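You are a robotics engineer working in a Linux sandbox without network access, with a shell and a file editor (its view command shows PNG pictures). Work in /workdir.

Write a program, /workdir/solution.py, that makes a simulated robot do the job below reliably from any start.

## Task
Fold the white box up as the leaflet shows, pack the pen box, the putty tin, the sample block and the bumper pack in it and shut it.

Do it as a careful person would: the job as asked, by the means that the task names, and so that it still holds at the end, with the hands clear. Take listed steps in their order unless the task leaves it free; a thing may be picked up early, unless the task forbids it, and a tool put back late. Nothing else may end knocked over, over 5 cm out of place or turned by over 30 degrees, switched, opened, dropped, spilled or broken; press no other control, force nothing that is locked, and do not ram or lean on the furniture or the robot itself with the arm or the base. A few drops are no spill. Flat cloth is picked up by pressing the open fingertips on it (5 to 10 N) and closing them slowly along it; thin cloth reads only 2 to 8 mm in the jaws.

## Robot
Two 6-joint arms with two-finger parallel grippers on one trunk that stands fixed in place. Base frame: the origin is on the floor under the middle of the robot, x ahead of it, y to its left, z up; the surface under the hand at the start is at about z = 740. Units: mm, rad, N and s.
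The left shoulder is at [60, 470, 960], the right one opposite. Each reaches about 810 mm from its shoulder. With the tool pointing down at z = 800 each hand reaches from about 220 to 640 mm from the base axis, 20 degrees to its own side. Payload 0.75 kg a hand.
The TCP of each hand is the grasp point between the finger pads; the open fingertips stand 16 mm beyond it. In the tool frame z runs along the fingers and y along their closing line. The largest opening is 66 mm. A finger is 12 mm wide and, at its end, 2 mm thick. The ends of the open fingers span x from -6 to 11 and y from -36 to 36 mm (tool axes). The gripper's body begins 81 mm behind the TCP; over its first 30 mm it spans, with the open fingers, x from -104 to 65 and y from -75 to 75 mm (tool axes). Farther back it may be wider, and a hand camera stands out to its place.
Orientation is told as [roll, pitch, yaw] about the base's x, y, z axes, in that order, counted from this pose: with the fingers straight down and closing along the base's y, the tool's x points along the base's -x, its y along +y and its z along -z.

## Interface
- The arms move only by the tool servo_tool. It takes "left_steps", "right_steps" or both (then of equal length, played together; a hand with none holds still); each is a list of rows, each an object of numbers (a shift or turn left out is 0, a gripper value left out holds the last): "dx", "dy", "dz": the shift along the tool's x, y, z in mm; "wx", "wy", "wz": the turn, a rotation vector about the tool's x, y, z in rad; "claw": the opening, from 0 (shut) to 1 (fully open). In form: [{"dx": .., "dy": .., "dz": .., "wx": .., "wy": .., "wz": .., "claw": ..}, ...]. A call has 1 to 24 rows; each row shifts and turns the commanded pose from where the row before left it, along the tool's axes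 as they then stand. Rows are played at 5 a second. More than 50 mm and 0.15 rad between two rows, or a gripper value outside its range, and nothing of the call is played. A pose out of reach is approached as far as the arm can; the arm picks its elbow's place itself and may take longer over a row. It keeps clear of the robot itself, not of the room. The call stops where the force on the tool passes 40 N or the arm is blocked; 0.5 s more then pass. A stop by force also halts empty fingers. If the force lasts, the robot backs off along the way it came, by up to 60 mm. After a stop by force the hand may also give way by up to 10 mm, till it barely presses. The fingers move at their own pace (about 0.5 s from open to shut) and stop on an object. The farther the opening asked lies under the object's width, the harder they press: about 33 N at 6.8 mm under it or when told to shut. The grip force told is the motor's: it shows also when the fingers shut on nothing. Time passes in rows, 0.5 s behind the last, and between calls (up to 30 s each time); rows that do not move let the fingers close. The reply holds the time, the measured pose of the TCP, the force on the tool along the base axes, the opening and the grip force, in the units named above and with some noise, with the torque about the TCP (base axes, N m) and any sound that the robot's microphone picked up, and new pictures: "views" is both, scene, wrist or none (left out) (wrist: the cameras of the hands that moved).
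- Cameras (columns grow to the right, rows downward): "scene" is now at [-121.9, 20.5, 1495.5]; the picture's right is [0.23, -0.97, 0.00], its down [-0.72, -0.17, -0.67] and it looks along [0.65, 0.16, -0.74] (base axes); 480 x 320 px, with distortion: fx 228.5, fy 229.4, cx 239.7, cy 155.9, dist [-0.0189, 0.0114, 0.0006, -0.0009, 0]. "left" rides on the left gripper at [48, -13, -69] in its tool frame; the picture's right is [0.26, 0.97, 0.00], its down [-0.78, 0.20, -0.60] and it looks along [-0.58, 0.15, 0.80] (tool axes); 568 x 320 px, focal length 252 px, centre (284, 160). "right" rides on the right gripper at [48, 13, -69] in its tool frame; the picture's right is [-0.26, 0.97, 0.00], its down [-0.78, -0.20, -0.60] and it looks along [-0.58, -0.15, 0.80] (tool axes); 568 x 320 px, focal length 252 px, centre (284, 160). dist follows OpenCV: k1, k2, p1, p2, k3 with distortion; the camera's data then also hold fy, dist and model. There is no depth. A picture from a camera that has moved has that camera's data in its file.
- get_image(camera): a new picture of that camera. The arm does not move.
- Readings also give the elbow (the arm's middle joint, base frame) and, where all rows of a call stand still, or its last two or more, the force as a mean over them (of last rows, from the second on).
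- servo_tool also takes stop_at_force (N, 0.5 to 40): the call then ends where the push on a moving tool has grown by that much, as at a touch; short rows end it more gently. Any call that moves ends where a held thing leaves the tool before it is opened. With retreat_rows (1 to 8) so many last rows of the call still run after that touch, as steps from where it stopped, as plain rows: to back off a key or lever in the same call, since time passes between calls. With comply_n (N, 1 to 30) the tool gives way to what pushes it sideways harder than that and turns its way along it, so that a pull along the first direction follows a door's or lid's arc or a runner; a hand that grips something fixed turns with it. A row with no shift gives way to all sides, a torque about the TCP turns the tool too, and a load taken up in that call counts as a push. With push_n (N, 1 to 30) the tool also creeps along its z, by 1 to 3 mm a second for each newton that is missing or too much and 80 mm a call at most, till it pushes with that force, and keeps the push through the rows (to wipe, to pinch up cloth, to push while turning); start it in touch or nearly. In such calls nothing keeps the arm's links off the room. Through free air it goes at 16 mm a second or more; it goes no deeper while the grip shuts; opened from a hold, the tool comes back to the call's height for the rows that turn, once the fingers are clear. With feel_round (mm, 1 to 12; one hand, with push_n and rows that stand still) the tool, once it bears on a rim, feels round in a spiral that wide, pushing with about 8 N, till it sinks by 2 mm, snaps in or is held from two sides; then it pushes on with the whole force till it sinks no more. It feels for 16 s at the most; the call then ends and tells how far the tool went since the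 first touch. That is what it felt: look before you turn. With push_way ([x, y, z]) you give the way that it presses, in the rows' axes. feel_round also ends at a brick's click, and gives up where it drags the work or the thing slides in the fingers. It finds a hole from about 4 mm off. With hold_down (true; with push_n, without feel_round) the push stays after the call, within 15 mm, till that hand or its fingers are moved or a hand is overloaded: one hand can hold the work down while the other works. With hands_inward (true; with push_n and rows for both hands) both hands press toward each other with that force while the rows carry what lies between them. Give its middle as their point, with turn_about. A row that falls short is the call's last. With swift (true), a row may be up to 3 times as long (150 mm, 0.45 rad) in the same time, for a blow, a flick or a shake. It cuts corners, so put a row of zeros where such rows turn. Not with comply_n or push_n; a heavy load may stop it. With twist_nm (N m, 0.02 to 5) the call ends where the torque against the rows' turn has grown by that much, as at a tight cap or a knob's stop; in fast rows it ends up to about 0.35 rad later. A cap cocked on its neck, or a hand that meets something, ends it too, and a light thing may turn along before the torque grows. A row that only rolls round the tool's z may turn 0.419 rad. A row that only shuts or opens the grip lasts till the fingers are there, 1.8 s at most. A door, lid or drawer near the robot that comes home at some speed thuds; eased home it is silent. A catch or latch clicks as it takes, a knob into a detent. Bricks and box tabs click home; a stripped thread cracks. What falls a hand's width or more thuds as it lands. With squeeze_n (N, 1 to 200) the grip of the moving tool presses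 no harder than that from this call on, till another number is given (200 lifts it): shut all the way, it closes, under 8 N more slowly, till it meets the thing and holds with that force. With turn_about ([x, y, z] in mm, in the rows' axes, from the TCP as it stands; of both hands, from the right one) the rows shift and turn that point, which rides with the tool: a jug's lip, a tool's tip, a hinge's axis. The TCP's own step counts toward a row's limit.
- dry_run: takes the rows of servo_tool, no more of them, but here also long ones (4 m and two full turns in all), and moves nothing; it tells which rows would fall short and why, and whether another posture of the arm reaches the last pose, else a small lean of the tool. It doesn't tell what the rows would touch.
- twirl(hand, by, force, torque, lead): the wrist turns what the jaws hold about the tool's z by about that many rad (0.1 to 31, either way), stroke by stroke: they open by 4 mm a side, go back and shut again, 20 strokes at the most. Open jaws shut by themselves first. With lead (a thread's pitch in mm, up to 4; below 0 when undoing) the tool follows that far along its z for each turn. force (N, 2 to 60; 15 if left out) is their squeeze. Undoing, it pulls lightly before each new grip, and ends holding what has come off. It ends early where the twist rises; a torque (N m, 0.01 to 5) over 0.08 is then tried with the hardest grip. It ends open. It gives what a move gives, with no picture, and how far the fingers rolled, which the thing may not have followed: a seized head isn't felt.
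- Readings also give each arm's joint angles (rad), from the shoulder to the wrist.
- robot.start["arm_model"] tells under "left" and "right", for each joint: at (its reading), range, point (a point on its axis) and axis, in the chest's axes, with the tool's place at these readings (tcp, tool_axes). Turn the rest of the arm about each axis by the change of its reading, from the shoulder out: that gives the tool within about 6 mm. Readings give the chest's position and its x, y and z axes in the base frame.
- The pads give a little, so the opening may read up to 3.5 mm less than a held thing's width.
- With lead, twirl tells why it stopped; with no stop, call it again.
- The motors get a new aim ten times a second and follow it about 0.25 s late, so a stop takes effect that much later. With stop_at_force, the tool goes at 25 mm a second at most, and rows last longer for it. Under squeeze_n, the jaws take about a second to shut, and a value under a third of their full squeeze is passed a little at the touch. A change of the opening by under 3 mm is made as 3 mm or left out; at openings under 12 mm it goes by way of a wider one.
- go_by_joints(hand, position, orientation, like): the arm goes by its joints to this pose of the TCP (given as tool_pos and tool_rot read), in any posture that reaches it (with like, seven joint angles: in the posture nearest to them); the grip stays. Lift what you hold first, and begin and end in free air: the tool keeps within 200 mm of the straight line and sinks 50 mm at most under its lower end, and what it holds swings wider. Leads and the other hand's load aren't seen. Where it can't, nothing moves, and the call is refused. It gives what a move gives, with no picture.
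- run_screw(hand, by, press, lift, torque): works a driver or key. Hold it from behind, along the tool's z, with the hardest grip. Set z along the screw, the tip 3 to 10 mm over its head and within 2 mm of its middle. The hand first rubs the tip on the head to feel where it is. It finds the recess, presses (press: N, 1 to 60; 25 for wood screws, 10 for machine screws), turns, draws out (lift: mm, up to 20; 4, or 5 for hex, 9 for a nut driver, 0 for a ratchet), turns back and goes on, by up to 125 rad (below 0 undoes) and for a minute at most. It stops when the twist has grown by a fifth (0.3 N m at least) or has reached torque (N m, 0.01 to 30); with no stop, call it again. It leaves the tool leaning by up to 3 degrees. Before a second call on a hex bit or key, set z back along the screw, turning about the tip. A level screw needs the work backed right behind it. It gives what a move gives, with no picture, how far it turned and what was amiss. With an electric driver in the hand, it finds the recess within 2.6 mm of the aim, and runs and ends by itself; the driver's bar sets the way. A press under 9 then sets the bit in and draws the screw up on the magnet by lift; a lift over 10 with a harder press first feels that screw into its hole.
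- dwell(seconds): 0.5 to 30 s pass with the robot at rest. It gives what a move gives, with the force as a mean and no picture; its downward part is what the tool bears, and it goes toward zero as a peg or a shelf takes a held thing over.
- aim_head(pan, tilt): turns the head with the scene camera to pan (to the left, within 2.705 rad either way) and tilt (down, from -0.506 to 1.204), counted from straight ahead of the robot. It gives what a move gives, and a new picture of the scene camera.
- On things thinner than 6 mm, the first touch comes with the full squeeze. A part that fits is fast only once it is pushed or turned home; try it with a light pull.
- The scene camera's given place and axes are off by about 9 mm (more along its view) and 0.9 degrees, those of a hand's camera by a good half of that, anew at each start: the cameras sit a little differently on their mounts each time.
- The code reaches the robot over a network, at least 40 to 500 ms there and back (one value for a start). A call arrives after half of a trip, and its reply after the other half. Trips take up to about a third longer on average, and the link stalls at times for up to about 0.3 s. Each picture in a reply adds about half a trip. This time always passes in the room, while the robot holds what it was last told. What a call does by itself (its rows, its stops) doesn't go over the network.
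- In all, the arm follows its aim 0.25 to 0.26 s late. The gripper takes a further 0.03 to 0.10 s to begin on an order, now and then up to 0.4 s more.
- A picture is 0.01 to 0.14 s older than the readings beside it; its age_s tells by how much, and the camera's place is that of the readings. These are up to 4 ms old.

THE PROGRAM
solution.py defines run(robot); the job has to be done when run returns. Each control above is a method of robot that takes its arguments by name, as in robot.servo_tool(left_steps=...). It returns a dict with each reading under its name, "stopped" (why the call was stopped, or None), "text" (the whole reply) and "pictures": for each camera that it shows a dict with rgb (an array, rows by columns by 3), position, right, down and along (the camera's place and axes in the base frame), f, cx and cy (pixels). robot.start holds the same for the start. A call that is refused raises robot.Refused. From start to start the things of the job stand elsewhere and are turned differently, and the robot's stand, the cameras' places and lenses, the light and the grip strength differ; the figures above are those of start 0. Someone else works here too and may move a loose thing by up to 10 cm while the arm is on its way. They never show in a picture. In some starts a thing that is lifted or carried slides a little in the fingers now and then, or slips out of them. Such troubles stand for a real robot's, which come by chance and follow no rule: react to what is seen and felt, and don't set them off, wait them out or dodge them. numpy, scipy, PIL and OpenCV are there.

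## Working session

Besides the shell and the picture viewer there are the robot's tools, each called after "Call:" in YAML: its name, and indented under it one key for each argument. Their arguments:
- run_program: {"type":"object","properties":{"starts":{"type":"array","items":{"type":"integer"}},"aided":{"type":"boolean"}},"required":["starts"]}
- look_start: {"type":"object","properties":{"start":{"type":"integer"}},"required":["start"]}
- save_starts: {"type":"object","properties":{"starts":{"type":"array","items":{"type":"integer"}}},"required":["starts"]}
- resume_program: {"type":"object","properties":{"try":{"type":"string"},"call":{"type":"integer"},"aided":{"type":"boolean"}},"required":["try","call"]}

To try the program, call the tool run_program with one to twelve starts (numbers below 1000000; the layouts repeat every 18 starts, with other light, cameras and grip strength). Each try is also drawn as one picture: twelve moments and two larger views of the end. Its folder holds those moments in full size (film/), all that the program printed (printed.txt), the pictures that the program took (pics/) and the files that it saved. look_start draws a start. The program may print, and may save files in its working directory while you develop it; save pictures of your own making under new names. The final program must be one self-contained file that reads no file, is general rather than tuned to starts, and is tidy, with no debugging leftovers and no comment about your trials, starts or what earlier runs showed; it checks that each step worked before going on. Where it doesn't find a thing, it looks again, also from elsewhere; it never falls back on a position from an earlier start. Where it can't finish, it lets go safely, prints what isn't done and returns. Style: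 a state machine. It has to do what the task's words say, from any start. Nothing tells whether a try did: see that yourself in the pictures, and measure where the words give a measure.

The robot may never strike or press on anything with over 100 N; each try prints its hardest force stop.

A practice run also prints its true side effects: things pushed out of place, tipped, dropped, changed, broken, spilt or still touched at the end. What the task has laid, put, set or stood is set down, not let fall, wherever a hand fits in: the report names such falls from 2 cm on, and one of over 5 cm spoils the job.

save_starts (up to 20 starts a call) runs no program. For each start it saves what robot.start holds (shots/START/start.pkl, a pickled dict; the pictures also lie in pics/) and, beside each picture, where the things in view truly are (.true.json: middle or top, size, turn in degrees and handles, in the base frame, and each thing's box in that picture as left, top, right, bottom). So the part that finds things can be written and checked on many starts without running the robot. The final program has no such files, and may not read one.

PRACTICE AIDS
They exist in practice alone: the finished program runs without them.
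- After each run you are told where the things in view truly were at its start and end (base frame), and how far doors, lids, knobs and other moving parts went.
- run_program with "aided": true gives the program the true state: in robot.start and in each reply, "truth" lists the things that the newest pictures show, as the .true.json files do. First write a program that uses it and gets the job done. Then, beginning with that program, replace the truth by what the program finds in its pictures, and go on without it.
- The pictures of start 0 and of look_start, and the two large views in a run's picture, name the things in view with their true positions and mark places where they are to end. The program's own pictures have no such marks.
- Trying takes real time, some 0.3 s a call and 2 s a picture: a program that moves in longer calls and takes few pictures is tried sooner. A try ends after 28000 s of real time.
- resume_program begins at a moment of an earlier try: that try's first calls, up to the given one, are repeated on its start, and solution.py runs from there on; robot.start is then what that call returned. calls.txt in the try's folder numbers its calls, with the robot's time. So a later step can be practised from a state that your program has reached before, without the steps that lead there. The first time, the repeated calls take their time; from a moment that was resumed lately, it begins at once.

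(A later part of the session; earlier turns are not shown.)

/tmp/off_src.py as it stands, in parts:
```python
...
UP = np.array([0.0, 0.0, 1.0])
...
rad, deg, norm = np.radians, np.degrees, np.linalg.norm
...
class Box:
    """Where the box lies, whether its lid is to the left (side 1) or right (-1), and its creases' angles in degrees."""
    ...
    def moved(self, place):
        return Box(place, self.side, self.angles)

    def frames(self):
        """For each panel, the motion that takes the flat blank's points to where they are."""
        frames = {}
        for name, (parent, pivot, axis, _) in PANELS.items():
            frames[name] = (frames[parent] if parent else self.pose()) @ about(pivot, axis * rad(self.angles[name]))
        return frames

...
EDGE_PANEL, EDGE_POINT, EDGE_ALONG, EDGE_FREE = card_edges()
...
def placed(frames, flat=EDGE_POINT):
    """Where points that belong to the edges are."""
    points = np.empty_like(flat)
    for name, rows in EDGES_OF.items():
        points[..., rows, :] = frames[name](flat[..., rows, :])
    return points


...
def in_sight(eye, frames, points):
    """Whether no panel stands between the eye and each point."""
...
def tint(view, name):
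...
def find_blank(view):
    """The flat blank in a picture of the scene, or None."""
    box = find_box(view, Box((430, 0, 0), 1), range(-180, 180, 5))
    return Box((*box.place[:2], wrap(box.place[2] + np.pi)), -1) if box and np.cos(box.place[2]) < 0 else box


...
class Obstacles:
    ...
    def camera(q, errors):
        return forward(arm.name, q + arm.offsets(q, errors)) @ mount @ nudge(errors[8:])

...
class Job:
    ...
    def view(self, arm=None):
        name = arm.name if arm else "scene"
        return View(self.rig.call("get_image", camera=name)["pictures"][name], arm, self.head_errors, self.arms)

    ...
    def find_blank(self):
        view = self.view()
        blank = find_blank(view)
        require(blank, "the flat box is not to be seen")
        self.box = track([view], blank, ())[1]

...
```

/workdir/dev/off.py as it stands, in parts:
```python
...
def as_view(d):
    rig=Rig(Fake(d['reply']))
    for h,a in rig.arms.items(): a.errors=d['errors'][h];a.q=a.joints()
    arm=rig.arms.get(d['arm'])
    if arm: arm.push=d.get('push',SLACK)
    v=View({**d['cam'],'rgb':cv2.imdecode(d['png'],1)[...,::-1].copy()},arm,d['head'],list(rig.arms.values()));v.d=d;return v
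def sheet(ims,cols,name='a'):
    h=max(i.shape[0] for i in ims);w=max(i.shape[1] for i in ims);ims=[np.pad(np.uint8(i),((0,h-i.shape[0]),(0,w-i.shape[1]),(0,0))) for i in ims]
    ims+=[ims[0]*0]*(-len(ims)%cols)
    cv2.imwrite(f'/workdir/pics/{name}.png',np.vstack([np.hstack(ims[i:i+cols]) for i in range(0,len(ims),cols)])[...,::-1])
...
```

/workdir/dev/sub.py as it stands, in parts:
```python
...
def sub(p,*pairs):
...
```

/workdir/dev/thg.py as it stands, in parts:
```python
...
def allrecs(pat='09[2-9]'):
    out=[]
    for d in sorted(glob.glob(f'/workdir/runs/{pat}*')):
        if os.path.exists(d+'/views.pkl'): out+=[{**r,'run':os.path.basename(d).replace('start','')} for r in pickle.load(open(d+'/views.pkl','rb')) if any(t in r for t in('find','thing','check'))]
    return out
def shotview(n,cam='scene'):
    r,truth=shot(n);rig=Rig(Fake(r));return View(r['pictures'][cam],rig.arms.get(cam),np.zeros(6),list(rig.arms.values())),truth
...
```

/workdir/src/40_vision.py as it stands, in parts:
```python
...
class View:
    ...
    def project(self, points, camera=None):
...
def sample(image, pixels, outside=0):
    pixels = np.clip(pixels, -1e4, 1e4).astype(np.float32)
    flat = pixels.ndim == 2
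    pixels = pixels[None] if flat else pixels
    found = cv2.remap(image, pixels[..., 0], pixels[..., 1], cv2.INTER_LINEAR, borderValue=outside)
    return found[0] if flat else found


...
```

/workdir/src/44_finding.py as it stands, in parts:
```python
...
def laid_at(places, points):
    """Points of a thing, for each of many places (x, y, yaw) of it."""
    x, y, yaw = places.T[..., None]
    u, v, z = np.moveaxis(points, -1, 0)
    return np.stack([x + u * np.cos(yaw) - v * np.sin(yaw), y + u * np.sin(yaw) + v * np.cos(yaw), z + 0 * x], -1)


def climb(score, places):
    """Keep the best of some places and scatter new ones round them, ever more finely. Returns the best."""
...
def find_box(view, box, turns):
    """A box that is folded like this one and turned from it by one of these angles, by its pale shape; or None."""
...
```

```bash
cd /workdir; cat src/75_packing.py src/80_main.py; cat dev/build.py; ls dev; cat dev/harness.py
```

```text
# ---------------------------------------------------------------- states: getting ready and packing

SLOTS = {"sample block": (-34, -38, 0), "bumper pack": (42, -38, 0), "pen box": (0, 60, 0), "putty tin": (0, 16, 90)}
SQUEEZE = 10


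def plan_carry(job, arm, thing, goal):
    """The keys at which an arm takes a thing and sets it down."""
    others = [other for other in job.things.values() if other.name != thing.name]
    opening = min(thing.size[1] + 24, JAW)

    def stroke(sideways, lean, spin, flip, end):
        R = frame(vec(np.sin(rad(lean)), 0, -np.cos(rad(lean))), vec(0, flip, 0))
        spot = (6.5 - thing.size[2] / 2) * UP
        taking = thing.pose.R @ rot_z(rad(spin)) @ turn(vec(rad(sideways), 0, 0)) @ R
        take = tip_at(thing.pose(spot) + opening / 2 * abs(rad(sideways)) * UP, taking, opening=opening)
        put = tip_at(goal.pose(spot), goal.pose.R @ rot_z(rad(end)) @ R, opening=thing.size[1] + 8)
        tips = take.pose([fingertip(opening + 12, side) for side in (1, -1)])
        crowded = any(other.distance(tips).min() < 12 for other in others)
        return [] if crowded else [take, put, take.drawn(55), put.shifted(80 * UP)]

    return job.plan(arm, stroke, (0, 7, -7, 14, -14), (20, 28, 12, 35, 0, 42),
                    range(0, 360, 30 if thing.round else 180), FLIPS, (0, 180))[:2]


def carry(job, name, goal):
    """Take a thing from where it is and set it down at a goal."""
    rig = job.rig
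    arm = job.nearer(job.things[name].pose.p)
    for _ in range(4):
        thing = job.look_at(arm, name)
        take, put = plan_carry(job, arm, thing, goal)
        job.travel(arm, posture(arm.name, take.drawn(55).pose), take.opening)
        seen = find_thing(job.view(arm), name, job.floor(thing.pose.p), near=thing)
        if seen:
            break
    else:
        raise Trouble(f"the {name} doesn't stay where it was seen")
    take = Key(seen.pose @ thing.pose.inverse() @ take.pose)
    rig.follow(arm, take.drawn(30), take)
    rig.grip(arm, 0.0, SQUEEZE)
    rig.wait(1)
    require(-5 < arm.opening() - thing.size[1] < 4, f"the {name} is not in the jaws")
    del job.things[name]
    arm.load = Thing(name, put.pose.inverse() @ goal.pose)
    rig.follow(arm, arm.key().shifted(60 * UP), step=12)
    job.travel(arm, posture(arm.name, put.pose.shifted(80 * UP)), 0.0)
    rig.follow(arm, Key(put.pose).shifted(12 * UP))
    rig.follow(arm, Key(put.pose.shifted(arm.lag() * (1, 1, 0) + UP)), step=4)
    rig.follow(arm, arm.key(push=-7 * UP))
    arm.load, job.things[name] = None, goal
    rig.grip(arm, put.opening)
    job.leave(arm, 75 * UP)
    return arm


def survey(job):
    """Find the blank, and learn the arms' and the cameras' errors from pictures of it."""
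    rig = job.rig
    for arm in job.arms:
        rig.anchor(arm, REST[arm.name])
    for pan, tilt in (0.0, 0.85), (0.3, 0.95), (-0.3, 0.95):
        rig.call("aim_head", pan=pan, tilt=tilt)
        views = [job.view()]
        job.box, job.leaflet = find_blank(views[0]), find_leaflet(views[0])
        if job.box and job.leaflet:
            break
    else:
        raise Trouble("the flat box and its leaflet are not to be seen")
    job.find_things(*SIZES)
    for arm in job.arms:
        for q in survey_postures(arm, job.box, job.obstacles(arm)):
            job.travel(arm, q)
            views.append(job.view(arm))
        job.rest(arm)
    job.head_errors, miss = calibrate(views + [job.view()], job.arms, job.box)
    require(miss < 1.5, "the pictures of the blank don't agree")
    job.leaflet = find_leaflet(job.view()) or job.leaflet
    foot = job.leaflet((0, 0, 0))[0] - 150 * abs(job.leaflet.R[1, 0])
    job.station = vec(np.clip(foot - 225, 405, 420), -15 * job.box.side, 0)
    return clear_table


def in_the_way(job, first, points):
    """Whether the blank, on its way by the first place to its station, or a hand at its edges comes to these points."""
    for place in [*np.linspace(job.box.place, first, 6), *np.linspace(first, job.station, 10)]:
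        local = job.box.moved(place).pose().back(points)
        if any((inside_by(outline, local) > -25).any() for _, _, _, outline in PANELS.values()):
            return True
    x, y = abs(local[:, 0]), local[:, 1]
    pried = norm(job.box.moved(first).pose().back(points) - (-150, 15, 0), axis=1) < 65
    return bool((pried | ((x < 70) & (y > -285) & (y < 455)) | ((x < 175) & (y > -200) & (y < 330))).any())


def clear_table(job):
    """Set aside those of the four things that lie where the box will be folded, or so far off that they are hard to reach."""
    job.find_blank()
    job.find_things(*SIZES)
    first = first_place(job.box)
    for name, thing in list(job.things.items()):
        if in_the_way(job, first, thing.rim()) or min(norm(thing.pose.p - p) for p in SHOULDER.values()) > 635:
            side = np.sign(thing.pose.p[1])
            places = [lying(name, x, side * y, 0) for x in range(380, 601, 20) for y in range(330, 551, 20)]
            free = [place for place in places if not in_the_way(job, first, place.rim() - (0, 20 * side, 0)) and all(
                other.distance(place.rim()).min() > 40 and place.distance(other.rim()).min() > 40
                for other in job.things.values() if other is not thing)]
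            require(free, f"there is no room to set the {name} aside")
            job.rest(carry(job, name, min(free, key=lambda place: norm(place.pose.p - thing.pose.p))))
            return clear_table
    return bring_blank


def packed(job, thing):
    """Whether a thing lies on the box's floor, clear of where wings and flap come down."""
    local = job.box.pose().back(thing.rim())
    return bool((abs(local[:, :2]) < 79).all() and (local[:, 2] < 42).all())


def pack(job):
    job.rest(job.hands()[0])
    job.look(arm=job.hands()[1], at=(0, 20, 20))
    job.rest(job.hands()[1])
    job.find_things(*(name for name in SIZES if name not in job.things or not packed(job, job.things[name])))
    for name, (x, y, yaw) in SLOTS.items():
        if not packed(job, job.things[name]):
            slot = lying(name, *job.box.pose()((x, y * job.box.side, 0))[:2], job.box.place[2] + rad(yaw), TABLE + 3)
            require(packed(job, job.look_at(carry(job, name, slot), name)), f"the {name} doesn't lie in the box")
    return stand_lid


# ---------------------------------------------------------------- the state machine

TRIES = 4


def back_off(job):
    """Let go of everything and bring both hands clear."""
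    rig = job.rig
    for arm in job.arms:
        with contextlib.suppress(Trouble, rig.robot.Refused):
            arm.holding = arm.load = None
            rig.follow(arm, Key(arm.pose(), push=SLACK))
            if arm.pose().p[2] < TABLE + 200:
                rig.grip(arm, min(arm.opening() + 14, JAW))
                rig.follow(arm, arm.key().drawn(35), arm.key().drawn(50).shifted(35 * UP))
    for arm in job.arms:
        with contextlib.suppress(Trouble, rig.robot.Refused):
            job.rest(arm)


def run(robot):
    """Each state does one step, checks it and returns the next. A state that fails is tried again."""
    job, state, failures = Job(robot), survey, collections.Counter()
    while state:
        try:
            state = state(job)
        except (Trouble, robot.Refused) as trouble:
            back_off(job)
            failures[state] += 1
            if failures[state] == TRIES:
                print(f"Not done: stopped at '{state.__name__}', because {trouble}.")
                return
    print("The box is folded, packed and shut.")
# usage: build.py [-r runprefix mark] [-a] [code ...]   (no args: the final program)
import sys,glob,pickle,base64
s=''.join(open(f).read() for f in sorted(glob.glob('/workdir/src/*.py')))
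a=sys.argv[1:];snap=None
if a:
    s+=open('/workdir/dev/harness.py').read()
    if a[0]=='-r':
        d=glob.glob('/workdir/runs/'+a[1]+'*')[0]
        m=pickle.load(open(d+'/snaps.pkl','rb'))[a[2]];snap=base64.b64encode(pickle.dumps(m));print('resume',d,'call',m['n']);a=a[3:]
    for x in a: s+=open('/workdir/dev/aided.py').read() if x=='-a' else open(x).read() if x.endswith('.py') else x+'\n'
    s+=f'\nSNAP={snap!r}\n'
compile(s,'solution.py','exec');open('/workdir/solution.py','w').write(s)
aided.py
anvil.py
bad.py
build.py
calx.py
clamp.py
close.py
diag.py
dry.py
e.py
e2.py
fit0.pkl
fit0.py
fit1.pkl
fit1.py
fit2.py
fit3.py
fit4.py
fitk.py
fitk2.py
fitk3.py
harness.py
kin_check.py
last.sh
lib0.py
lib1.py
lib2.py
load.py
log.sh
map1.py
off.py
plot.py
pry.py
rec.py
roof.py
show.py
shut.py
sub.py
sum.sh
t1.py
t2.py
t3.py
t4.py
t5.py
thg.py
tops.py
trk.py
twist.py
wings.py
x1.py


# ---- development harness
import pickle, base64, time, traceback
np.set_printoptions(precision=1,suppress=True,linewidth=200,legacy='1.25')
LOG=open('log.txt','w')
def note(*a): print(*a,file=LOG,flush=True)
def TRUE():
    l,r=('near','far')[::DEV.job.box.side if DEV.job and DEV.job.box else 1]
    d={'front wall':'front','wall top':'rim','inner wall':'inner','back wall':'back','lid':'lid','lid flap':'flap'}
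    return {**{f'{a} {k}':f'{b} {v}' for k,v in (('side','side'),('front ear','front ear'),('back ear','back ear'),('lid wing','wing')) for a,b in(('left',l),('right',r))},**d}
SHORT=lambda n:n.replace('near ','n').replace('far ','f').replace('front ear','fe').replace('back ear','be').replace('side','s').replace('wing','w')
class DEV: n=0; truth={}; fresh=set(); job=None; snaps={}; views=[]; said={}; gauge=None; stop=None; tries=1; eyes=False; state=''
def true_angles(fresh=False): return {v:DEV.truth['white box '+k]['now'] for k,v in TRUE().items() if 'white box '+k in (DEV.fresh if fresh else DEV.truth)}
def tsum(full=False):
    now={SHORT(k):round(v) for k,v in true_angles().items()};b=DEV.truth.get('white box')
    if b: now['B']='(%.0f,%.0f,y%.0f,t%.0f)'%(*b['centre'][:2],b['yaw'],b['tilt'])
    for n in SIZES:
        t=DEV.truth.get(n)
        if t and not full: now[n[:3]]='(%.0f,%.0f,%.0f,y%.0f,t%.0f)'%(*t['centre'],t['yaw'],t['tilt'])
    s=' '.join(f'{k}={v}' for k,v in now.items() if (v not in(0,1,-1) if full else v!=DEV.said.get(k,0)))
    DEV.said.update(now);return s
def pickled(v):
    if isinstance(v,Arm): return ('@arm',v.name)
    if isinstance(v,dict): return {pickled(k):pickled(x) for k,x in v.items()}
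    if isinstance(v,list): return [pickled(x) for x in v]
    if isinstance(v,np.ndarray): return v.copy()
    if type(v).__name__ in('Pose','Box','Thing'): return ('@obj',type(v).__name__,pickled(v.__dict__))
    return v
def unpickled(v,job=None):
    if isinstance(v,tuple) and len(v) and isinstance(v[0],str) and v[0]=='@arm': return job.rig.arms[v[1]]
    if isinstance(v,tuple) and len(v) and isinstance(v[0],str) and v[0]=='@obj':
        c=globals()[v[1]];o=c.__new__(c);o.__dict__.update(unpickled(v[2],job));getattr(o,'angles',{}).setdefault('base',0);return o
    if isinstance(v,dict): return {unpickled(k,job):unpickled(x,job) for k,x in v.items()}
    if isinstance(v,list): return [unpickled(x,job) for x in v]
    return v
def mark(name):
    job=DEV.job
    job.rig.call('dwell',seconds=0.5)
    while name in DEV.snaps: name+='+'
    DEV.snaps[name]={'n':DEV.n,'job':pickled({k:v for k,v in job.__dict__.items() if k!='rig'}),'arms':{h:pickled({k:v for k,v in a.__dict__.items() if k!='rig'}) for h,a in job.rig.arms.items()},'truth':dict(DEV.truth),'gauge':pickled(DEV.gauge),'state':name.rstrip('+')}
    pickle.dump(DEV.snaps,open('snaps.pkl','wb'));note('====',name,'call',DEV.n,'t',round(job.rig.reply['time']),tsum(True))
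def absorb(r):
    if 'truth' in r: DEV.fresh={t['name'] for t in r['truth']};DEV.truth.update({t['name']:t for t in r['truth']})
_call=Rig.call
def _logged(self,control,**kw):
    r=_call(self,control,**kw);DEV.n+=1;absorb(r)
    extra=[l for l in r['text'].split('\n') if 'heard' in l];s=''
    for h,a in self.arms.items():
        if h+'_steps' in kw:
            m,w=a.pose(),a.aim();B=DEV.job.box.pose() if DEV.job.box else Pose();I=lambda v:','.join('%.0f'%x for x in v)
            s+=f"{h[0].upper()}{len(kw[h+'_steps'])} {I(B.back(m(fingertip())))} e{I((m(fingertip())-w(fingertip()))@B.R)} P{I(a.push@B.R)} F{I(a.force()@B.R)} o{a.opening():.0f} g{r[h+'_grasp_force']:.0f}".replace('-0','0').replace(' P0,0,0','')
        elif a.push.any() and norm(a.force()-DEV.said.get(h,0))>3: DEV.said[h]=a.force();extra.append('[%s F%.0f,%.0f,%.0f]'%(h[0],*a.force()))
    t=tsum()
    if s or t or extra: note('',DEV.n,s or control,'STOP '+r['stopped'][:85] if r['stopped'] else '',*extra,t)
    return r
Rig.call=_logged
_view=Job.view
def _seen(self,arm=None):
    v=_view(self,arm);v.n=DEV.n;v.fresh=set(DEV.fresh)
    DEV.views.append({'n':DEV.n,'state':DEV.state,'arm':arm and arm.name,'png':cv2.imencode('.jpg',v.rgb[...,::-1],[1,97,cv2.IMWRITE_JPEG_SAMPLING_FACTOR,cv2.IMWRITE_JPEG_SAMPLING_FACTOR_444])[1],'cam':{'f':v.focal[0],'fy':v.focal[1],'cx':v.centre[0]+.5,'cy':v.centre[1]+.5,'dist':v.dist,'position':v.given.p,'along':v.given.R[:,2],'down':v.given.R[:,1]},'reply':{k:x for k,x in self.rig.reply.items() if k not in('pictures','truth','text')},'errors':{h:a.errors.copy() for h,a in self.rig.arms.items()},'head':self.head_errors.copy(),'box':pickled(self.box),'things':pickled(self.things),'leaflet':pickled(self.leaflet),'truth':dict(DEV.truth),'fresh':set(DEV.fresh),'push':arm and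 arm.push})
    return v
Job.view=_seen
_best=Job.best
def _noted(self,arm,stroke,*c):
    o=_best(self,arm,stroke,*c);note('  best',arm.name[0],getattr(stroke,'func',stroke).__qualname__.replace('.<locals>',''),o,round(self.obstacles(arm).ease(stroke(*o)),2));return o
Job.best=_noted
def true_box(side,fresh):
    A=[];Bp=[];Z=Box((0,0,0),side,true_angles())
    for k,v in TRUE().items():
        if 'white box '+k in fresh and PANELS[v][0]=='base': A.append(Z.crease(v).p[:2]);Bp.append(DEV.truth['white box '+k]['pivot'][:2])
    for k in ('lid','lid flap'):
        if {'white box '+k,'white box lid','white box back wall'}<=fresh: A.append(Z.crease(TRUE()[k]).p[:2]);Bp.append(DEV.truth['white box '+k]['pivot'][:2])
    b=DEV.truth['white box'];c=np.array(b['centre'][:2]);place=vec(*c,wrap(rad(b['yaw'])+(side<0)*np.pi))
    if len(A)>=3:
        A=np.array(A);Bp=np.array(Bp);a,b=A-A.mean(0),Bp-Bp.mean(0)
        yaw=np.arctan2((a[:,0]*b[:,1]-a[:,1]*b[:,0]).sum(),(a*b).sum());place=vec(*(Bp.mean(0)-rot_z(yaw)[:2,:2]@A.mean(0)),yaw)
    return Box(place,side,true_angles())
def gauged(box):
    P=DEV.gauge@box.pose();return box.moved((*P.p[:2],np.arctan2(P.R[1,0],P.R[0,0])))
def true_thing(name):
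    t=DEV.truth[name];return Thing(name,(DEV.gauge or Pose())@Pose(t['centre'],rot_z(rad(t['yaw']))))
_calibrate=calibrate
def calibrate(views,arms,box):
    r=_calibrate(views,arms,box)
    if DEV.truth: DEV.gauge=box.pose()@true_box(box.side,DEV.fresh).pose().inverse()
    note('  calibrated',round(r[1],2),box.place[:2],DEV.gauge and DEV.gauge(box.pose().p)-box.pose().p);return r
_track=track
def track(views,box,creases):
    s,b=_track(views,box,creases);DEV.views[-1]['track']=([v.n for v in views],creases,pickled(box));DEV.views[-1]['fit']=pickled(b);t=''
    if DEV.gauge:
        fresh=set().union(*[v.fresh for v in views]);T=gauged(true_box(box.side,fresh));DEV.views[-1]['true']=pickled(T)
        t='e%.1f,%.1f,%.1f '%(*T.pose().back(b.pose().p)[:2],deg(b.place[2]-T.place[2]))+' '.join(f"{SHORT(v)}:{b.angles[v]:.0f}/{T.angles[v]:.0f}" for k,v in TRUE().items() if 'white box '+k in fresh and abs(b.angles[v]-T.angles[v])>(4 if v in creases else 7))
    else: t='%.0f,%.0f,%.0f '%(*b.place[:2],deg(b.place[2]))+' '.join(f"{SHORT(v)}={b.angles[v]:.0f}" for v in creases)
    note('  look s%.0f'%s,t);return s,b
_find=find_thing
def find_thing(view,name,floor,spots=TABLE_TOP,near=None):
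    t=_find(view,name,floor,spots,near);DEV.views[-1]['check' if near else 'thing' if view.arm else 'find']=name
    if view.arm or not t or (name in DEV.truth and DEV.gauge and norm(t.pose.p-true_thing(name).pose.p)>12): note('  see',name[:3],'near'*bool(near),t and (t.pose.p-(true_thing(name).pose.p if name in DEV.truth else 0))[:2])
    return t
def run(robot):
    job=DEV.job=Job(robot);absorb(robot.start);state=survey;failures=collections.Counter()
    s=SNAP and pickle.loads(base64.b64decode(SNAP))
    if s and robot.start.get('time',1)>0:
        job.__dict__.update(unpickled(s['job'],job));DEV.n=s['n'];DEV.truth=s['truth'];DEV.gauge=unpickled(s['gauge']);state=globals()[s['state']]
        for h,a in job.rig.arms.items(): a.__dict__.update(unpickled(s['arms'][h],job))
    first=True
    while state:
        DEV.state=state.__name__
        if not first: mark(state.__name__)
        first=False
        if state.__name__==DEV.stop: break
        try: state=state(job)
        except (Trouble,robot.Refused) as trouble:
            note('!!!!',DEV.state,DEV.n,repr(trouble)[:200],[f'{f.name}:{f.lineno}' for f in traceback.extract_tb(trouble.__traceback__)[1:4]],tsum(True));failures[state]+=1
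            if failures[state]>=DEV.tries: job.view();job.view(job.arms[0]);job.view(job.arms[1]);break
            back_off(job);state=getattr(trouble,'then',None) or state
        except Exception: note('!!!!',traceback.format_exc()[-700:]);break
    else: mark('end')
    pickle.dump(DEV.views,open('views.pkl','wb'))
```

```bash
cd /workdir; cat dev/off.py; cat /tmp/fb.py; cat dev/thg.py; cat dev/sub.py; cat dev/sum.sh dev/log.sh; grep -n "def table_map" -A45 /tmp/src_bak1/40_vision.py; ls shots | tr '\n' ' '; ls runs | tail -12; df -h /workdir | tail -1
```

```text
# offline helpers: exec(open('/workdir/dev/off.py').read())
import os,sys,glob,pickle,json,time
os.chdir('/tmp')
_s=''.join(open(f).read() for f in sorted(glob.glob('/workdir/src/*.py')));open('/tmp/off_src.py','w').write(_s)
exec(compile(_s,'/tmp/off_src.py','exec'))
_h=open('/workdir/dev/harness.py').read();exec(_h[_h.index('def pickled'):_h.index('def mark')]);exec(_h[_h.index('SHORT='):_h.index('class DEV')])
np.set_printoptions(precision=1,suppress=True,linewidth=200,legacy='1.25')
class Fake:
    def __init__(s,r): s.start=r
def shot(n):
    r=pickle.load(open(f'/workdir/shots/{n}/start.pkl','rb'));truth={}
    for f in glob.glob(f'/workdir/shots/{n}/pics/*.true.json'):
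        j=json.load(open(f))
        for t in j if isinstance(j,list) else j['things']: truth[t['name']]=t
    return r,truth
def records(run): return pickle.load(open(glob.glob(f'/workdir/runs/{run}*')[0]+'/views.pkl','rb'))
def as_view(d):
    rig=Rig(Fake(d['reply']))
    for h,a in rig.arms.items(): a.errors=d['errors'][h];a.q=a.joints()
    arm=rig.arms.get(d['arm'])
    if arm: arm.push=d.get('push',SLACK)
    v=View({**d['cam'],'rgb':cv2.imdecode(d['png'],1)[...,::-1].copy()},arm,d['head'],list(rig.arms.values()));v.d=d;return v
def sheet(ims,cols,name='a'):
    h=max(i.shape[0] for i in ims);w=max(i.shape[1] for i in ims);ims=[np.pad(np.uint8(i),((0,h-i.shape[0]),(0,w-i.shape[1]),(0,0))) for i in ims]
    ims+=[ims[0]*0]*(-len(ims)%cols)
    cv2.imwrite(f'/workdir/pics/{name}.png',np.vstack([np.hstack(ims[i:i+cols]) for i in range(0,len(ims),cols)])[...,::-1])
def label(im,t): im=np.ascontiguousarray(np.uint8(im));cv2.putText(im,str(t),(3,14),0,.45,(255,0,0),1);return im
exec(open('/workdir/dev/trk.py').read());exec(open('/workdir/dev/thg.py').read().split('\n',1)[1])
V=[(r['run'],as_view(r),r['truth']) for r in allrecs('[01][09][0478]') if r['state']=='survey']+[(n,*shotview(n)) for n in range(18)]
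for n,v,T in V:
    t=time.time();b=find_blank(v);B=T['white box']
    print(n,b and ((b.place[:2]-B['centre'][:2]).round(),round(deg(wrap(b.place[2]+(b.side<0)*np.pi-rad(B['yaw']))))),end='; ')
print(time.time()-t)
for c in cases(['100_start27']):
    t=time.time();b=find_box(as_view(c[3][0]),c[6].moved(c[6].place+(30,40,.1)),range(-30,31,5));print(c[2],b and ((b.place-c[6].place)*(1,1,57)).round(),end='; ')
print(time.time()-t)
exec(open('/workdir/dev/off.py').read())
def tthing(t): return Thing(t['name'],Pose(t['centre'],rot_z(rad(t['yaw']))))
def allrecs(pat='09[2-9]'):
    out=[]
    for d in sorted(glob.glob(f'/workdir/runs/{pat}*')):
        if os.path.exists(d+'/views.pkl'): out+=[{**r,'run':os.path.basename(d).replace('start','')} for r in pickle.load(open(d+'/views.pkl','rb')) if any(t in r for t in('find','thing','check'))]
    return out
def shotview(n,cam='scene'):
    r,truth=shot(n);rig=Rig(Fake(r));return View(r['pictures'][cam],rig.arms.get(cam),np.zeros(6),list(rig.arms.values())),truth
def draw(v,things,k=2):
    im=cv2.resize(np.uint8(v.rgb*(0.6+0.4*v.open[...,None])),None,fx=k,fy=k,interpolation=cv2.INTER_CUBIC)
    for t in things:
        if t: cv2.polylines(im,[np.int32(((v.project(t.rim())+.5)*k-.5)*16)],True,(255,0,0),1,cv2.LINE_AA,4)
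    return im
def err(t,T):
    if t is None: return vec(99,99,99)
    e=t.place()-T.place();return np.r_[(np.r_[e[:2],0]@T.pose.R)[:2],0 if t.round else deg(wrap(2*e[2])/2)]
@functools.cache
def gauge(run):
    s=pickle.load(open(glob.glob('/workdir/runs/'+run.replace('_','_start'))[0]+'/snaps.pkl','rb'));return unpickled(list(s.values())[0]['gauge'])
def gthing(r,n): T=tthing(r['truth'][n]);return Thing(n,gauge(r['run'])@T.pose)
import glob
def sub(p,*pairs):
    p=(glob.glob('/workdir/src/'+p+'*')+glob.glob('/workdir/dev/'+p+'*'))[0];s=open(p).read()
    for a,b in zip(pairs[::2],pairs[1::2]):
        if isinstance(a,tuple):
            i=s.index(a[0]);j=s.index(a[1],i+1) if a[1] else len(s);s=s[:i]+b+s[j:]
        else:
            assert a in s,(p,a);s=s.replace(a,b)
    open(p,'w').write(s)
# usage: sum.sh n  : outcome of the last n runs
for d in $(ls -d /workdir/runs/* | tail -${1:-1}); do echo "## $(basename $d)"; grep '^!!!!' -A${2:-0} $d/log.txt | grep -v '^--' | cut -c1-330; grep '^====' $d/log.txt | tail -1; done
# usage: log.sh [run|-] [from-state [to-state]]
d=$(ls -d /workdir/runs/${1#-}* | tail -1); echo $d
if [ -n "$2" ]; then sed -n "/^==== $2/,/^==== ${3:-zzz}/p" $d/log.txt; else cat $d/log.txt; fi | tr -s ' ' | sed -E "${K:-s/ (sam|bum|pen|put)=\([^)]*\)//g}" | cut -c1-${W:-170}
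105:def table_map(view, height, cell):
106-    """The picture laid out on a level plane, with each cell's place."""
107-    x, y = np.meshgrid(np.arange(0, 900, cell), np.arange(-750, 750, cell), indexing="ij")
108-    places = np.dstack([x, y, np.full(x.shape, height)]).astype(float)
109-    return sample(view.rgb, view.project(places)).astype(np.float32), places
110-
111-
112-def find_blank(view):
113-    """The flat blank in a picture of the scene, or None."""
114-    cell = 5
115-    colour, places = table_map(view, CARD, cell)
116-    paleness = colour[..., 2] / (colour[..., 0] + 1)
117-    middle = (abs(places[..., 0] - 450) < 220) & (abs(places[..., 1]) < 420)
118-    white_level = np.percentile(colour[middle, 2], 95)
119-    lit = colour[..., 0] > 0.6 * white_level
120-    split = cv2.threshold(np.uint8(np.clip(paleness[middle & lit] * 200, 0, 255)), 0, 1, cv2.THRESH_OTSU)[0] / 200
121-    white = np.float32((paleness > split) & (colour[..., 2] > 0.78 * white_level))
122-    wood = np.float32(lit & (paleness <= split))
123-    half, best = 70, (0.0, None)
124-    pad = lambda image: np.pad(image, half)
125-    for yaw in rad(np.arange(-180, 180, 3)):
126-        shape = np.zeros((2 * half + 1, 2 * half + 1), np.float32)
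127-        for _, _, _, outline in PANELS.values():
128-            corners = ((outline - (0, 85, 0)) @ rot_z(yaw).T)[:, 1::-1] / cell + half
129-            cv2.fillConvexPoly(shape, np.int32(corners * 16), 1.0, shift=4)
130-        border = cv2.dilate(shape, np.ones((7, 7))) - shape
131-        score = (cv2.matchTemplate(pad(white - 2 * wood), shape, cv2.TM_CCORR)
132-                 - 2 * cv2.matchTemplate(pad(white), border, cv2.TM_CCORR)) / shape.sum()
133-        at = np.unravel_index(score.argmax(), score.shape)
134-        if score[at] > best[0]:
135-            x, y, _ = places[at] - rot_z(yaw) @ (0, 85, 0)
136-            best = (score[at], Box((x, y, yaw), 1) if np.cos(yaw) > 0 else Box((x, y, wrap(yaw + np.pi)), -1))
137-    return best[1] if best[0] > 0.35 else None
138-
139-
140-def edge_pixels(view, frames, camera=None):
141-    """The cut edges in a picture: pixels, outward normals, and how many pixels a millimetre of card covers."""
142-    pixels = view.project(placed(frames), camera)
143-    normals = unit(view.project(placed(frames, EDGE_POINT + EDGE_ALONG), camera) - pixels)[:, ::-1] * (1, -1)
144-    outward = view.project(placed(frames, EDGE_POINT + np.cross(EDGE_ALONG, UP)), camera) - pixels
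145-    gain = (outward * normals).sum(1)
146-    return pixels, normals * np.sign(gain)[:, None], abs(gain)
147-
148-
149-def finger_edges(hand, opening):
150-    """Points on the fingers' outline as the hand's camera sees it, and the outline's direction there."""
0 1 10 11 12 13 14 15 16 17 2 3 4 5 6 7 8 9 097_start12
097_start19
097_start3
098_start19
098_start2
098_start4
098_start6
099_start6
100_start25
100_start26
100_start27
100_start28
/dev/vda        252G  2.9G   79G   4% /
```

```bash
cd /workdir; export OMP_NUM_THREADS=1; cat > /tmp/fb2.py <<'E'
exec(open('/workdir/dev/trk.py').read());exec(open('/workdir/dev/thg.py').read().split('\n',1)[1])
ims=[]
r=[r for r in allrecs('100_start27') if r['state']=='survey'][0]
for v,T in [shotview(1),(as_view(r),r['truth'])]:
    b=find_blank(v);im=cv2.resize(v.rgb,None,fx=1.5,fy=1.5)
    for p in v.project(placed(b.frames())): cv2.circle(im,tuple(np.int32(p*1.5)),1,(255,0,0))
    ims+=[im,cv2.resize(np.dstack([tint(v,'paper')*255*(0.5+0.5*v.open)]*3),None,fx=1.5,fy=1.5)]
sheet(ims,2)
E
python3 /tmp/fb2.py; cat dev/trk.py
```

```text
exec(open('/workdir/dev/off.py').read())
def cases(runs):
    out=[]
    for p in runs:
      for d in sorted(glob.glob(f'/workdir/runs/{p}*')):
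        R={r['n']:r for r in pickle.load(open(d+'/views.pkl','rb'))};cnt=collections.Counter()
        for r in R.values():
            if 'track' in r and len(r['track'][0])>1 and 'true' in r:
                cnt[r['state']]+=1;out.append((os.path.basename(d).replace('start',''),r['n'],f"{r['state']}{cnt[r['state']]}",[R[n] for n in r['track'][0]],r['track'][1],unpickled(r['track'][2]),unpickled(r['true'])))
    return out
def overlay(v,box,k=2,col=(255,0,0)):
    im=cv2.resize(v.rgb,None,fx=k,fy=k,interpolation=cv2.INTER_CUBIC)
    for b,c in zip(box if isinstance(box,list) else [box],[col,(0,90,255)]):
        for p in Outline(v,b.frames(),SLACK,0).pixels: cv2.circle(im,tuple(np.int32(((p+.5)*k-.5)*16)),12,c,-1,cv2.LINE_AA,4)
    return im
def one(i):
    run,n,st,vs,cr,prior,true=C[i];t=time.process_time();b=track([as_view(d) for d in vs],prior,cr)[1]
    return np.r_[(b.place-true.place)*(1,1,57.3),[b.angles[k]-true.angles[k] for k in CREASES]],time.process_time()-t,b.place,b.angles
def evaluate(show=True):
    import multiprocessing as mp
    with mp.Pool(2) as pool: res=pool.map(one,range(len(C)))
    E=np.array([r[0] for r in res]);by=collections.defaultdict(list)
    for c,e in zip(C,E): by[c[2]].append(e)
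    if show:
      for st,e in by.items():
        e=np.array(e);cr=[c[4] for c in C if c[2]==st][0];w=lambda v:v[abs(v).argmax()]
        print(f'{st:18}{len(e):2} xy rms {np.sqrt((e[:,:2]**2).sum(1).mean()):.1f} max {norm(e[:,:2],axis=1).max():.1f} yaw {abs(e[:,2]).max():.1f} ',' '.join(f"{SHORT(k)}{'*'*(k in cr)}={np.median(e[:,3+j]):.0f}/{w(e[:,3+j]):.0f}" for j,k in enumerate(CREASES) if k in cr or abs(e[:,3+j]).max()>6))
    A=np.array([abs(e[3+j]) for c,e in zip(C,E) for j,k in enumerate(CREASES) if k in c[4] and k not in('rim','inner')]);d=norm(E[:,:2],axis=1)
    print('n',len(C),'xy med %.2f p95 %.2f >3: %d'%(np.median(d),np.percentile(d,95),(d>3).sum()),'ang med %.2f >5: %d >10: %d of %d'%(np.median(A),(A>5).sum(),(A>10).sum(),len(A)),'t %.2f'%np.mean([r[1] for r in res]))
    return res
```

View /workdir/pics/a.png

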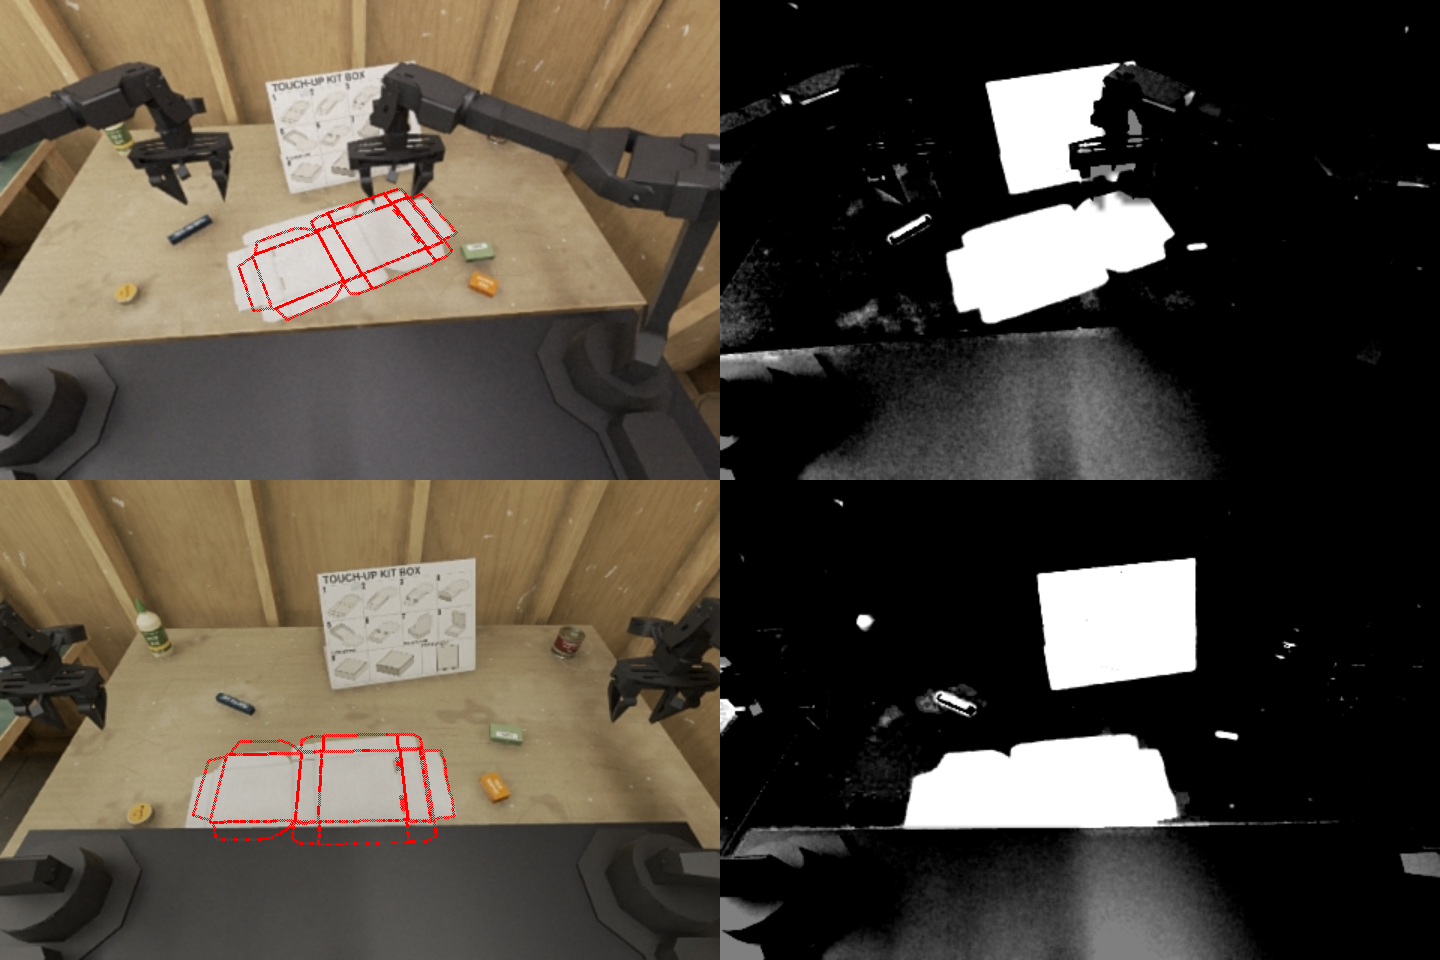

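```bash
cd /workdir/dev; export OMP_NUM_THREADS=1; python3 - <<'E'
from sub import sub
sub('44_',('def find_box','def find_leaflet'),'''def find_box(view, *boxes):
    """The box by its pale shape, or None. It is folded like one of these, and turned roughly as that is."""
    paper = (2 * tint(view, "paper") - 1) * view.open

    def fit(box):
        upright = box.moved((0, 0, 0)).frames()
        inner, outer = (EDGE_POINT + by * np.cross(EDGE_ALONG, UP) for by in (-7, 9))
        border = in_sight(view.camera.p, box.frames(), 2 * placed(box.frames(), outer) - view.camera.p)
        inside = np.vstack([placed(upright, inner)[border][::3], placed(upright, inner)[~border][::12]])
        outside = placed(upright, outer)[border][::3]

        def score(places, _):
            return np.subtract(*(sample(paper, view.project(laid_at(places, each))).mean(1) for each in (inside, outside)))

        places = itertools.product(range(240, 620, 15), range(-250, 251, 15), box.place[2] + rad(range(-60, 61, 5)))
        place = climb(score, np.array(list(places)))
        return score(place[None], 0)[0], box.moved(place)

    score, box = max(map(fit, boxes), key=lambda pair: pair[0])
    return box if score > 0.7 else None


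def find_blank(view):
    return find_box(view, *(Box((430, 0, 0), side) for side in (1, -1)))


''')
E
sed -i 's/    return box if score > 0.7 else None/    print("s%.2f"%score,end=" ");return box if score > 0.7 else None/' ../src/44_finding.py; python3 /tmp/fb.py;  sed -i 's/print("s%.2f"%score,end=" ");//' ../src/44_finding.py
```

```text
s0.98 090_1 (array([  81., -148.]), 175); s1.46 090_3 (array([13., -7.]), 1); s1.27 094_0 (array([11., 27.]), 1); s0.98 094_1 (array([  81., -148.]), 175); s1.46 094_3 (array([13., -7.]), 1); s1.50 094_5 (array([5., 6.]), -1); s1.84 097_10 (array([ -9., -21.]), -1); s1.13 097_12 (array([13., -4.]), -1); s1.74 097_19 (array([20., -1.]), -1); s1.46 097_3 (array([13., -7.]), 1); s1.72 098_19 (array([19., -1.]), -1); s1.81 098_2 (array([-8., -6.]), 0); s1.85 098_4 (array([ 4., 10.]), 1); s1.46 098_6 (array([-1., -5.]), 0); s1.81 100_25 (array([ 4., 17.]), 0); s1.88 100_26 (array([-13.,  -3.]), 1); s0.97 100_27 (array([15., -4.]), -1); s1.84 100_28 (array([-23., -10.]), 0); s1.30 0 (array([ 6., 23.]), 1); s0.93 1 (array([ 9., 34.]), 0); s1.77 2 (array([-10.,  -4.]), 0); s1.50 3 (array([12., -7.]), 1); s1.86 4 (array([4., 9.]), 1); s1.67 5 (array([5., 7.]), 0); s1.47 6 (array([-0., -2.]), 0); s0.96 7 (array([-9., -2.]), 1); s1.80 8 (array([ 7., -1.]), 1); s1.19 9 (array([11., -2.]), -2); s1.70 10 (array([ -9., -21.]), -1); s1.43 11 (array([-2., -6.]), 0); s1.12 12 (array([12., -2.]), -1); s1.40 13 (array([-1., 12.]), 0); s1.72 14 (array([-6., -7.]), -1); s1.51 15 (array([ 3., 18.]), -1); s1.30 16 (array([-5., -1.]), -1); s1.82 17 (array([-5.,  5.]), -1); 1.8293826580047607Traceback (most recent call last):
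  File "/tmp/fb.py", line 8, in <module>
    t=time.time();b=find_box(as_view(c[3][0]),c[6].moved(c[6].place+(30,40,.1)),range(-30,31,5));print(c[2],b and ((b.place-c[6].place)*(1,1,57)).round(),end='; ')
                    ~~~~~~~~^^^^^^^^^^^^^^^^^^^^^^^^^^^^^^^^^^^^^^^^^^^^^^^^^^^^^^^^^^^^^^^^^^^^
  File "/tmp/off_src.py", line 893, in find_box
    score, box = max(map(fit, boxes), key=lambda pair: pair[0])
                 ~~~^^^^^^^^^^^^^^^^^^^^^^^^^^^^^^^^^^^^^^^^^^^
  File "/tmp/off_src.py", line 880, in fit
    upright = box.moved((0, 0, 0)).frames()
              ^^^^^^^^^
AttributeError: 'range' object has no attribute 'moved'
```

```bash
cd /workdir; export OMP_NUM_THREADS=1; sed -i "s/100_start27/094_start1/; s/shotview(1)/shotview(7)/" /tmp/fb2.py; python3 /tmp/fb2.py
```

```text
(no output)
```

View /workdir/pics/a.png

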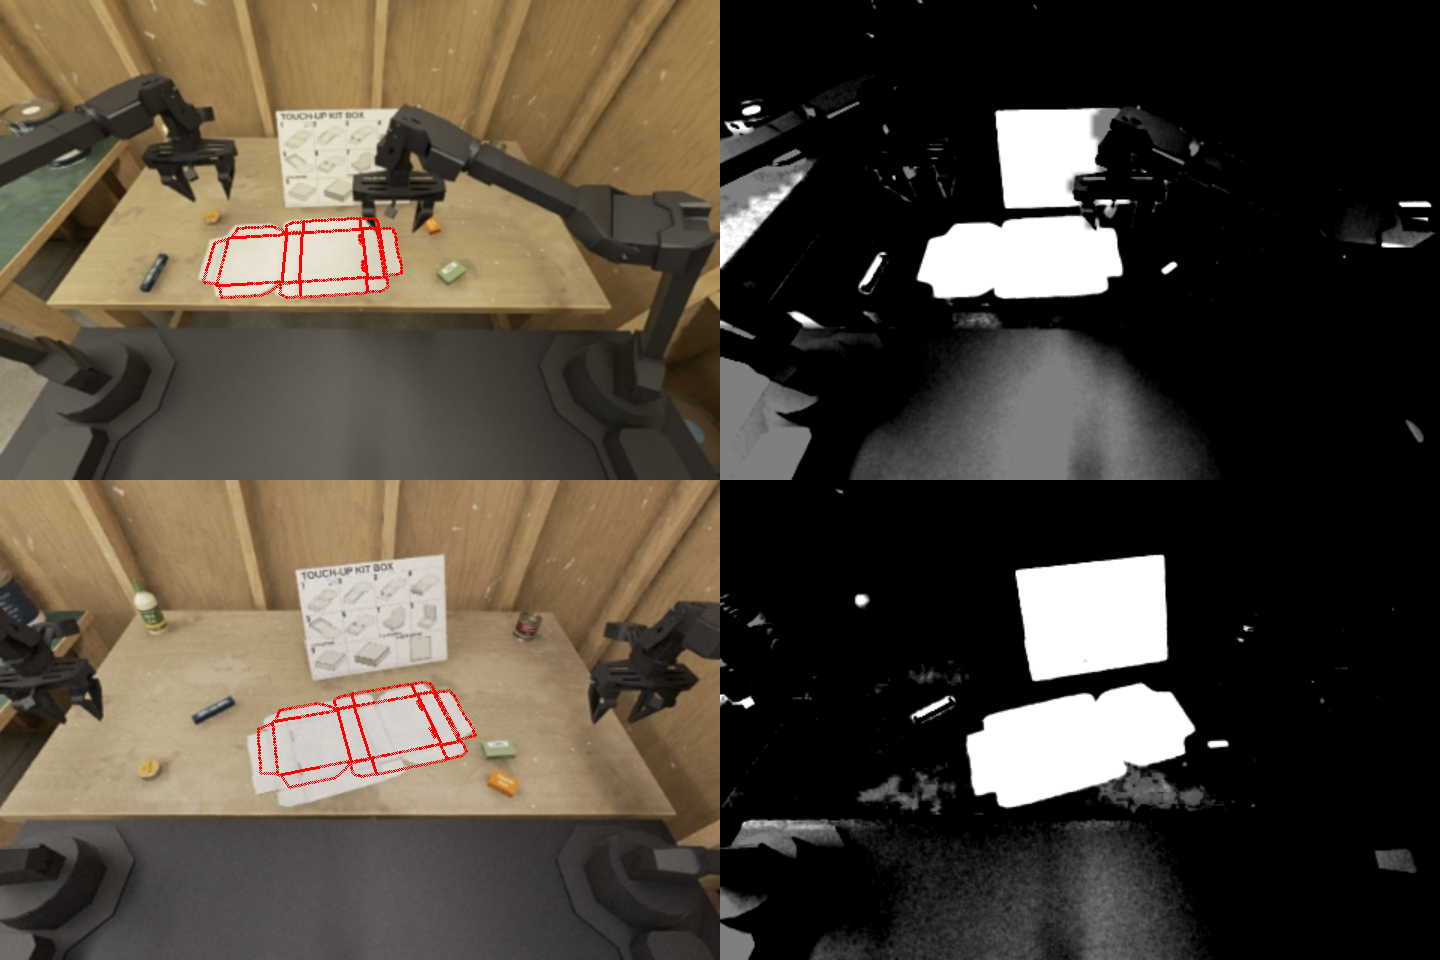

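```bash
cd /workdir/dev; export OMP_NUM_THREADS=1; python3 - <<'E'
from sub import sub
sub('44_','for by in (-7, 9))','for by in (-5, 18))')
E
sed -i 's/,range(-30,31,5))/)/' /tmp/fb.py
sed -i 's/    return box if score > 0.7 else None/    print("s%.2f"%score,end=" ");return box if score > 0.7 else None/; s/    score, box = max(map(fit, boxes), key=lambda pair: pair\[0\])/    score, box = max(F:=list(map(fit, boxes)), key=lambda pair: pair[0]);len(F)>1 and print("[%.2f]"%min(f[0] for f in F),end="")/' ../src/44_finding.py; python3 /tmp/fb.py | sed 's/array//g; s/  */ /g';  sed -i 's/print("s%.2f"%score,end=" ");//; s/F:=list(map(fit, boxes))/map(fit, boxes)/; s/;len(F)>1.*//' ../src/44_finding.py; grep -n "score, box" -A1 ../src/44_finding.py
```

```text
[1.16]s1.64 090_1 (([20., 25.]), -1); [1.36]s1.90 090_3 (([11., -8.]), 1); [1.35]s1.67 094_0 (([ 8., 19.]), 2); [1.16]s1.64 094_1 (([20., 25.]), -1); [1.36]s1.90 094_3 (([11., -8.]), 1); [1.24]s1.76 094_5 (([5., 4.]), -1); [1.39]s1.91 097_10 (([-13., -20.]), -2); [0.89]s1.12 097_12 (([10., -5.]), -1); [1.41]s1.91 097_19 (([18., -4.]), 0); [1.36]s1.90 097_3 (([11., -8.]), 1); [1.40]s1.91 098_19 (([17., -4.]), -1); [1.38]s1.87 098_2 (([-10., -4.]), 0); [1.43]s1.93 098_4 (([ 1., 12.]), 1); [1.38]s1.90 098_6 (([-5., -3.]), 0); [1.40]s1.91 100_25 (([ 3., 18.]), 0); [1.38]s1.85 100_26 (([-13., -2.]), 1); [0.96]s1.18 100_27 (([13., 3.]), 0); [1.37]s1.87 100_28 (([-23., -10.]), 0); [1.35]s1.68 0 (([ 5., 19.]), 1); [1.05]s1.55 1 (([23., 26.]), -1); [1.34]s1.81 2 (([-11., -1.]), 0); [1.36]s1.82 3 (([11., -4.]), 1); [1.40]s1.92 4 (([ 3., 10.]), 1); [1.31]s1.81 5 (([5., 4.]), -1); [1.34]s1.84 6 (([-5., -0.]), 0); [1.29]s1.73 7 (([-3., 10.]), -1); [1.38]s1.90 8 (([5., 2.]), 0); [0.99]s1.20 9 (([13., 0.]), -1); [1.27]s1.79 10 (([-13.,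 -20.]), -2); [1.16]s1.73 11 (([-2., -8.]), -1); [0.91]s1.13 12 (([10., -1.]), -1); [1.20]s1.59 13 (([-4., 11.]), 0); [1.37]s1.87 14 (([-9., -7.]), -1); [1.38]s1.83 15 (([ 2., 17.]), -1); [1.02]s1.47 16 (([-3., -5.]), -1); [1.30]s1.81 17 (([-6., 7.]), -1); 1.7388243675231934
s1.74 raise_near_side1 [-2. 4. -0.]; s1.37 raise_near_side2 [ 9. -1. 0.]; s1.35 raise_far_side1 [ 7. -4. -0.]; s1.30 raise_far_side2 [7. 5. 1.]; s1.37 fold_front_ears1 [4. 5. 0.]; s1.29 crease_rim1 [4. 6. 1.]; s1.39 crease_rim2 [3. 5. 1.]; s1.42 crease_rim3 [3. 3. 0.]; s1.41 roll_front1 [3. 1. 0.]; s0.92 roll_front2 [-0. 4. 1.]; s1.38 lock_front1 [-0. 5. -0.]; s1.38 lock_front2 [0. 2. 0.]; s1.26 fold_back_ears1 [-0. 2. -0.]; s1.25 fold_back_ears2 [-0. 2. -0.]; s1.26 raise_back1 [-0. 2. -0.]; s1.26 raise_back2 [-0. 4. -0.]; s1.23 raise_back3 [-0. 4. -1.]; s1.11 crease_wings1 [ 0. 1. -1.]; s1.19 crease_wings2 [-1. 4. -1.]; s1.01 crease_wings3 [ 0. -1. -0.]; s1.32 fold_wings1 [ 0. -0. 0.]; s1.27 fold_wings2 [0. 1. 0.]; s0.87 fold_wings3 [2. 7. 5.]; s1.54 pack1 [ 0. -1. 1.]; s1.23 stand_lid1 [-1. -2. 1.]; s1.45 stand_lid2 [-0. 0. 1.]; s1.48 shut_lid1 [ 2. -1. 0.]; s1.32 shut_lid2 [0. 2. 1.]; s1.70 inspect1 [1. 1. 0.]; 1.1957519054412842
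68:    score, box = max(map(fit, boxes), key=lambda pair: pair[0])
69-    return box if score > 0.7 else None
```

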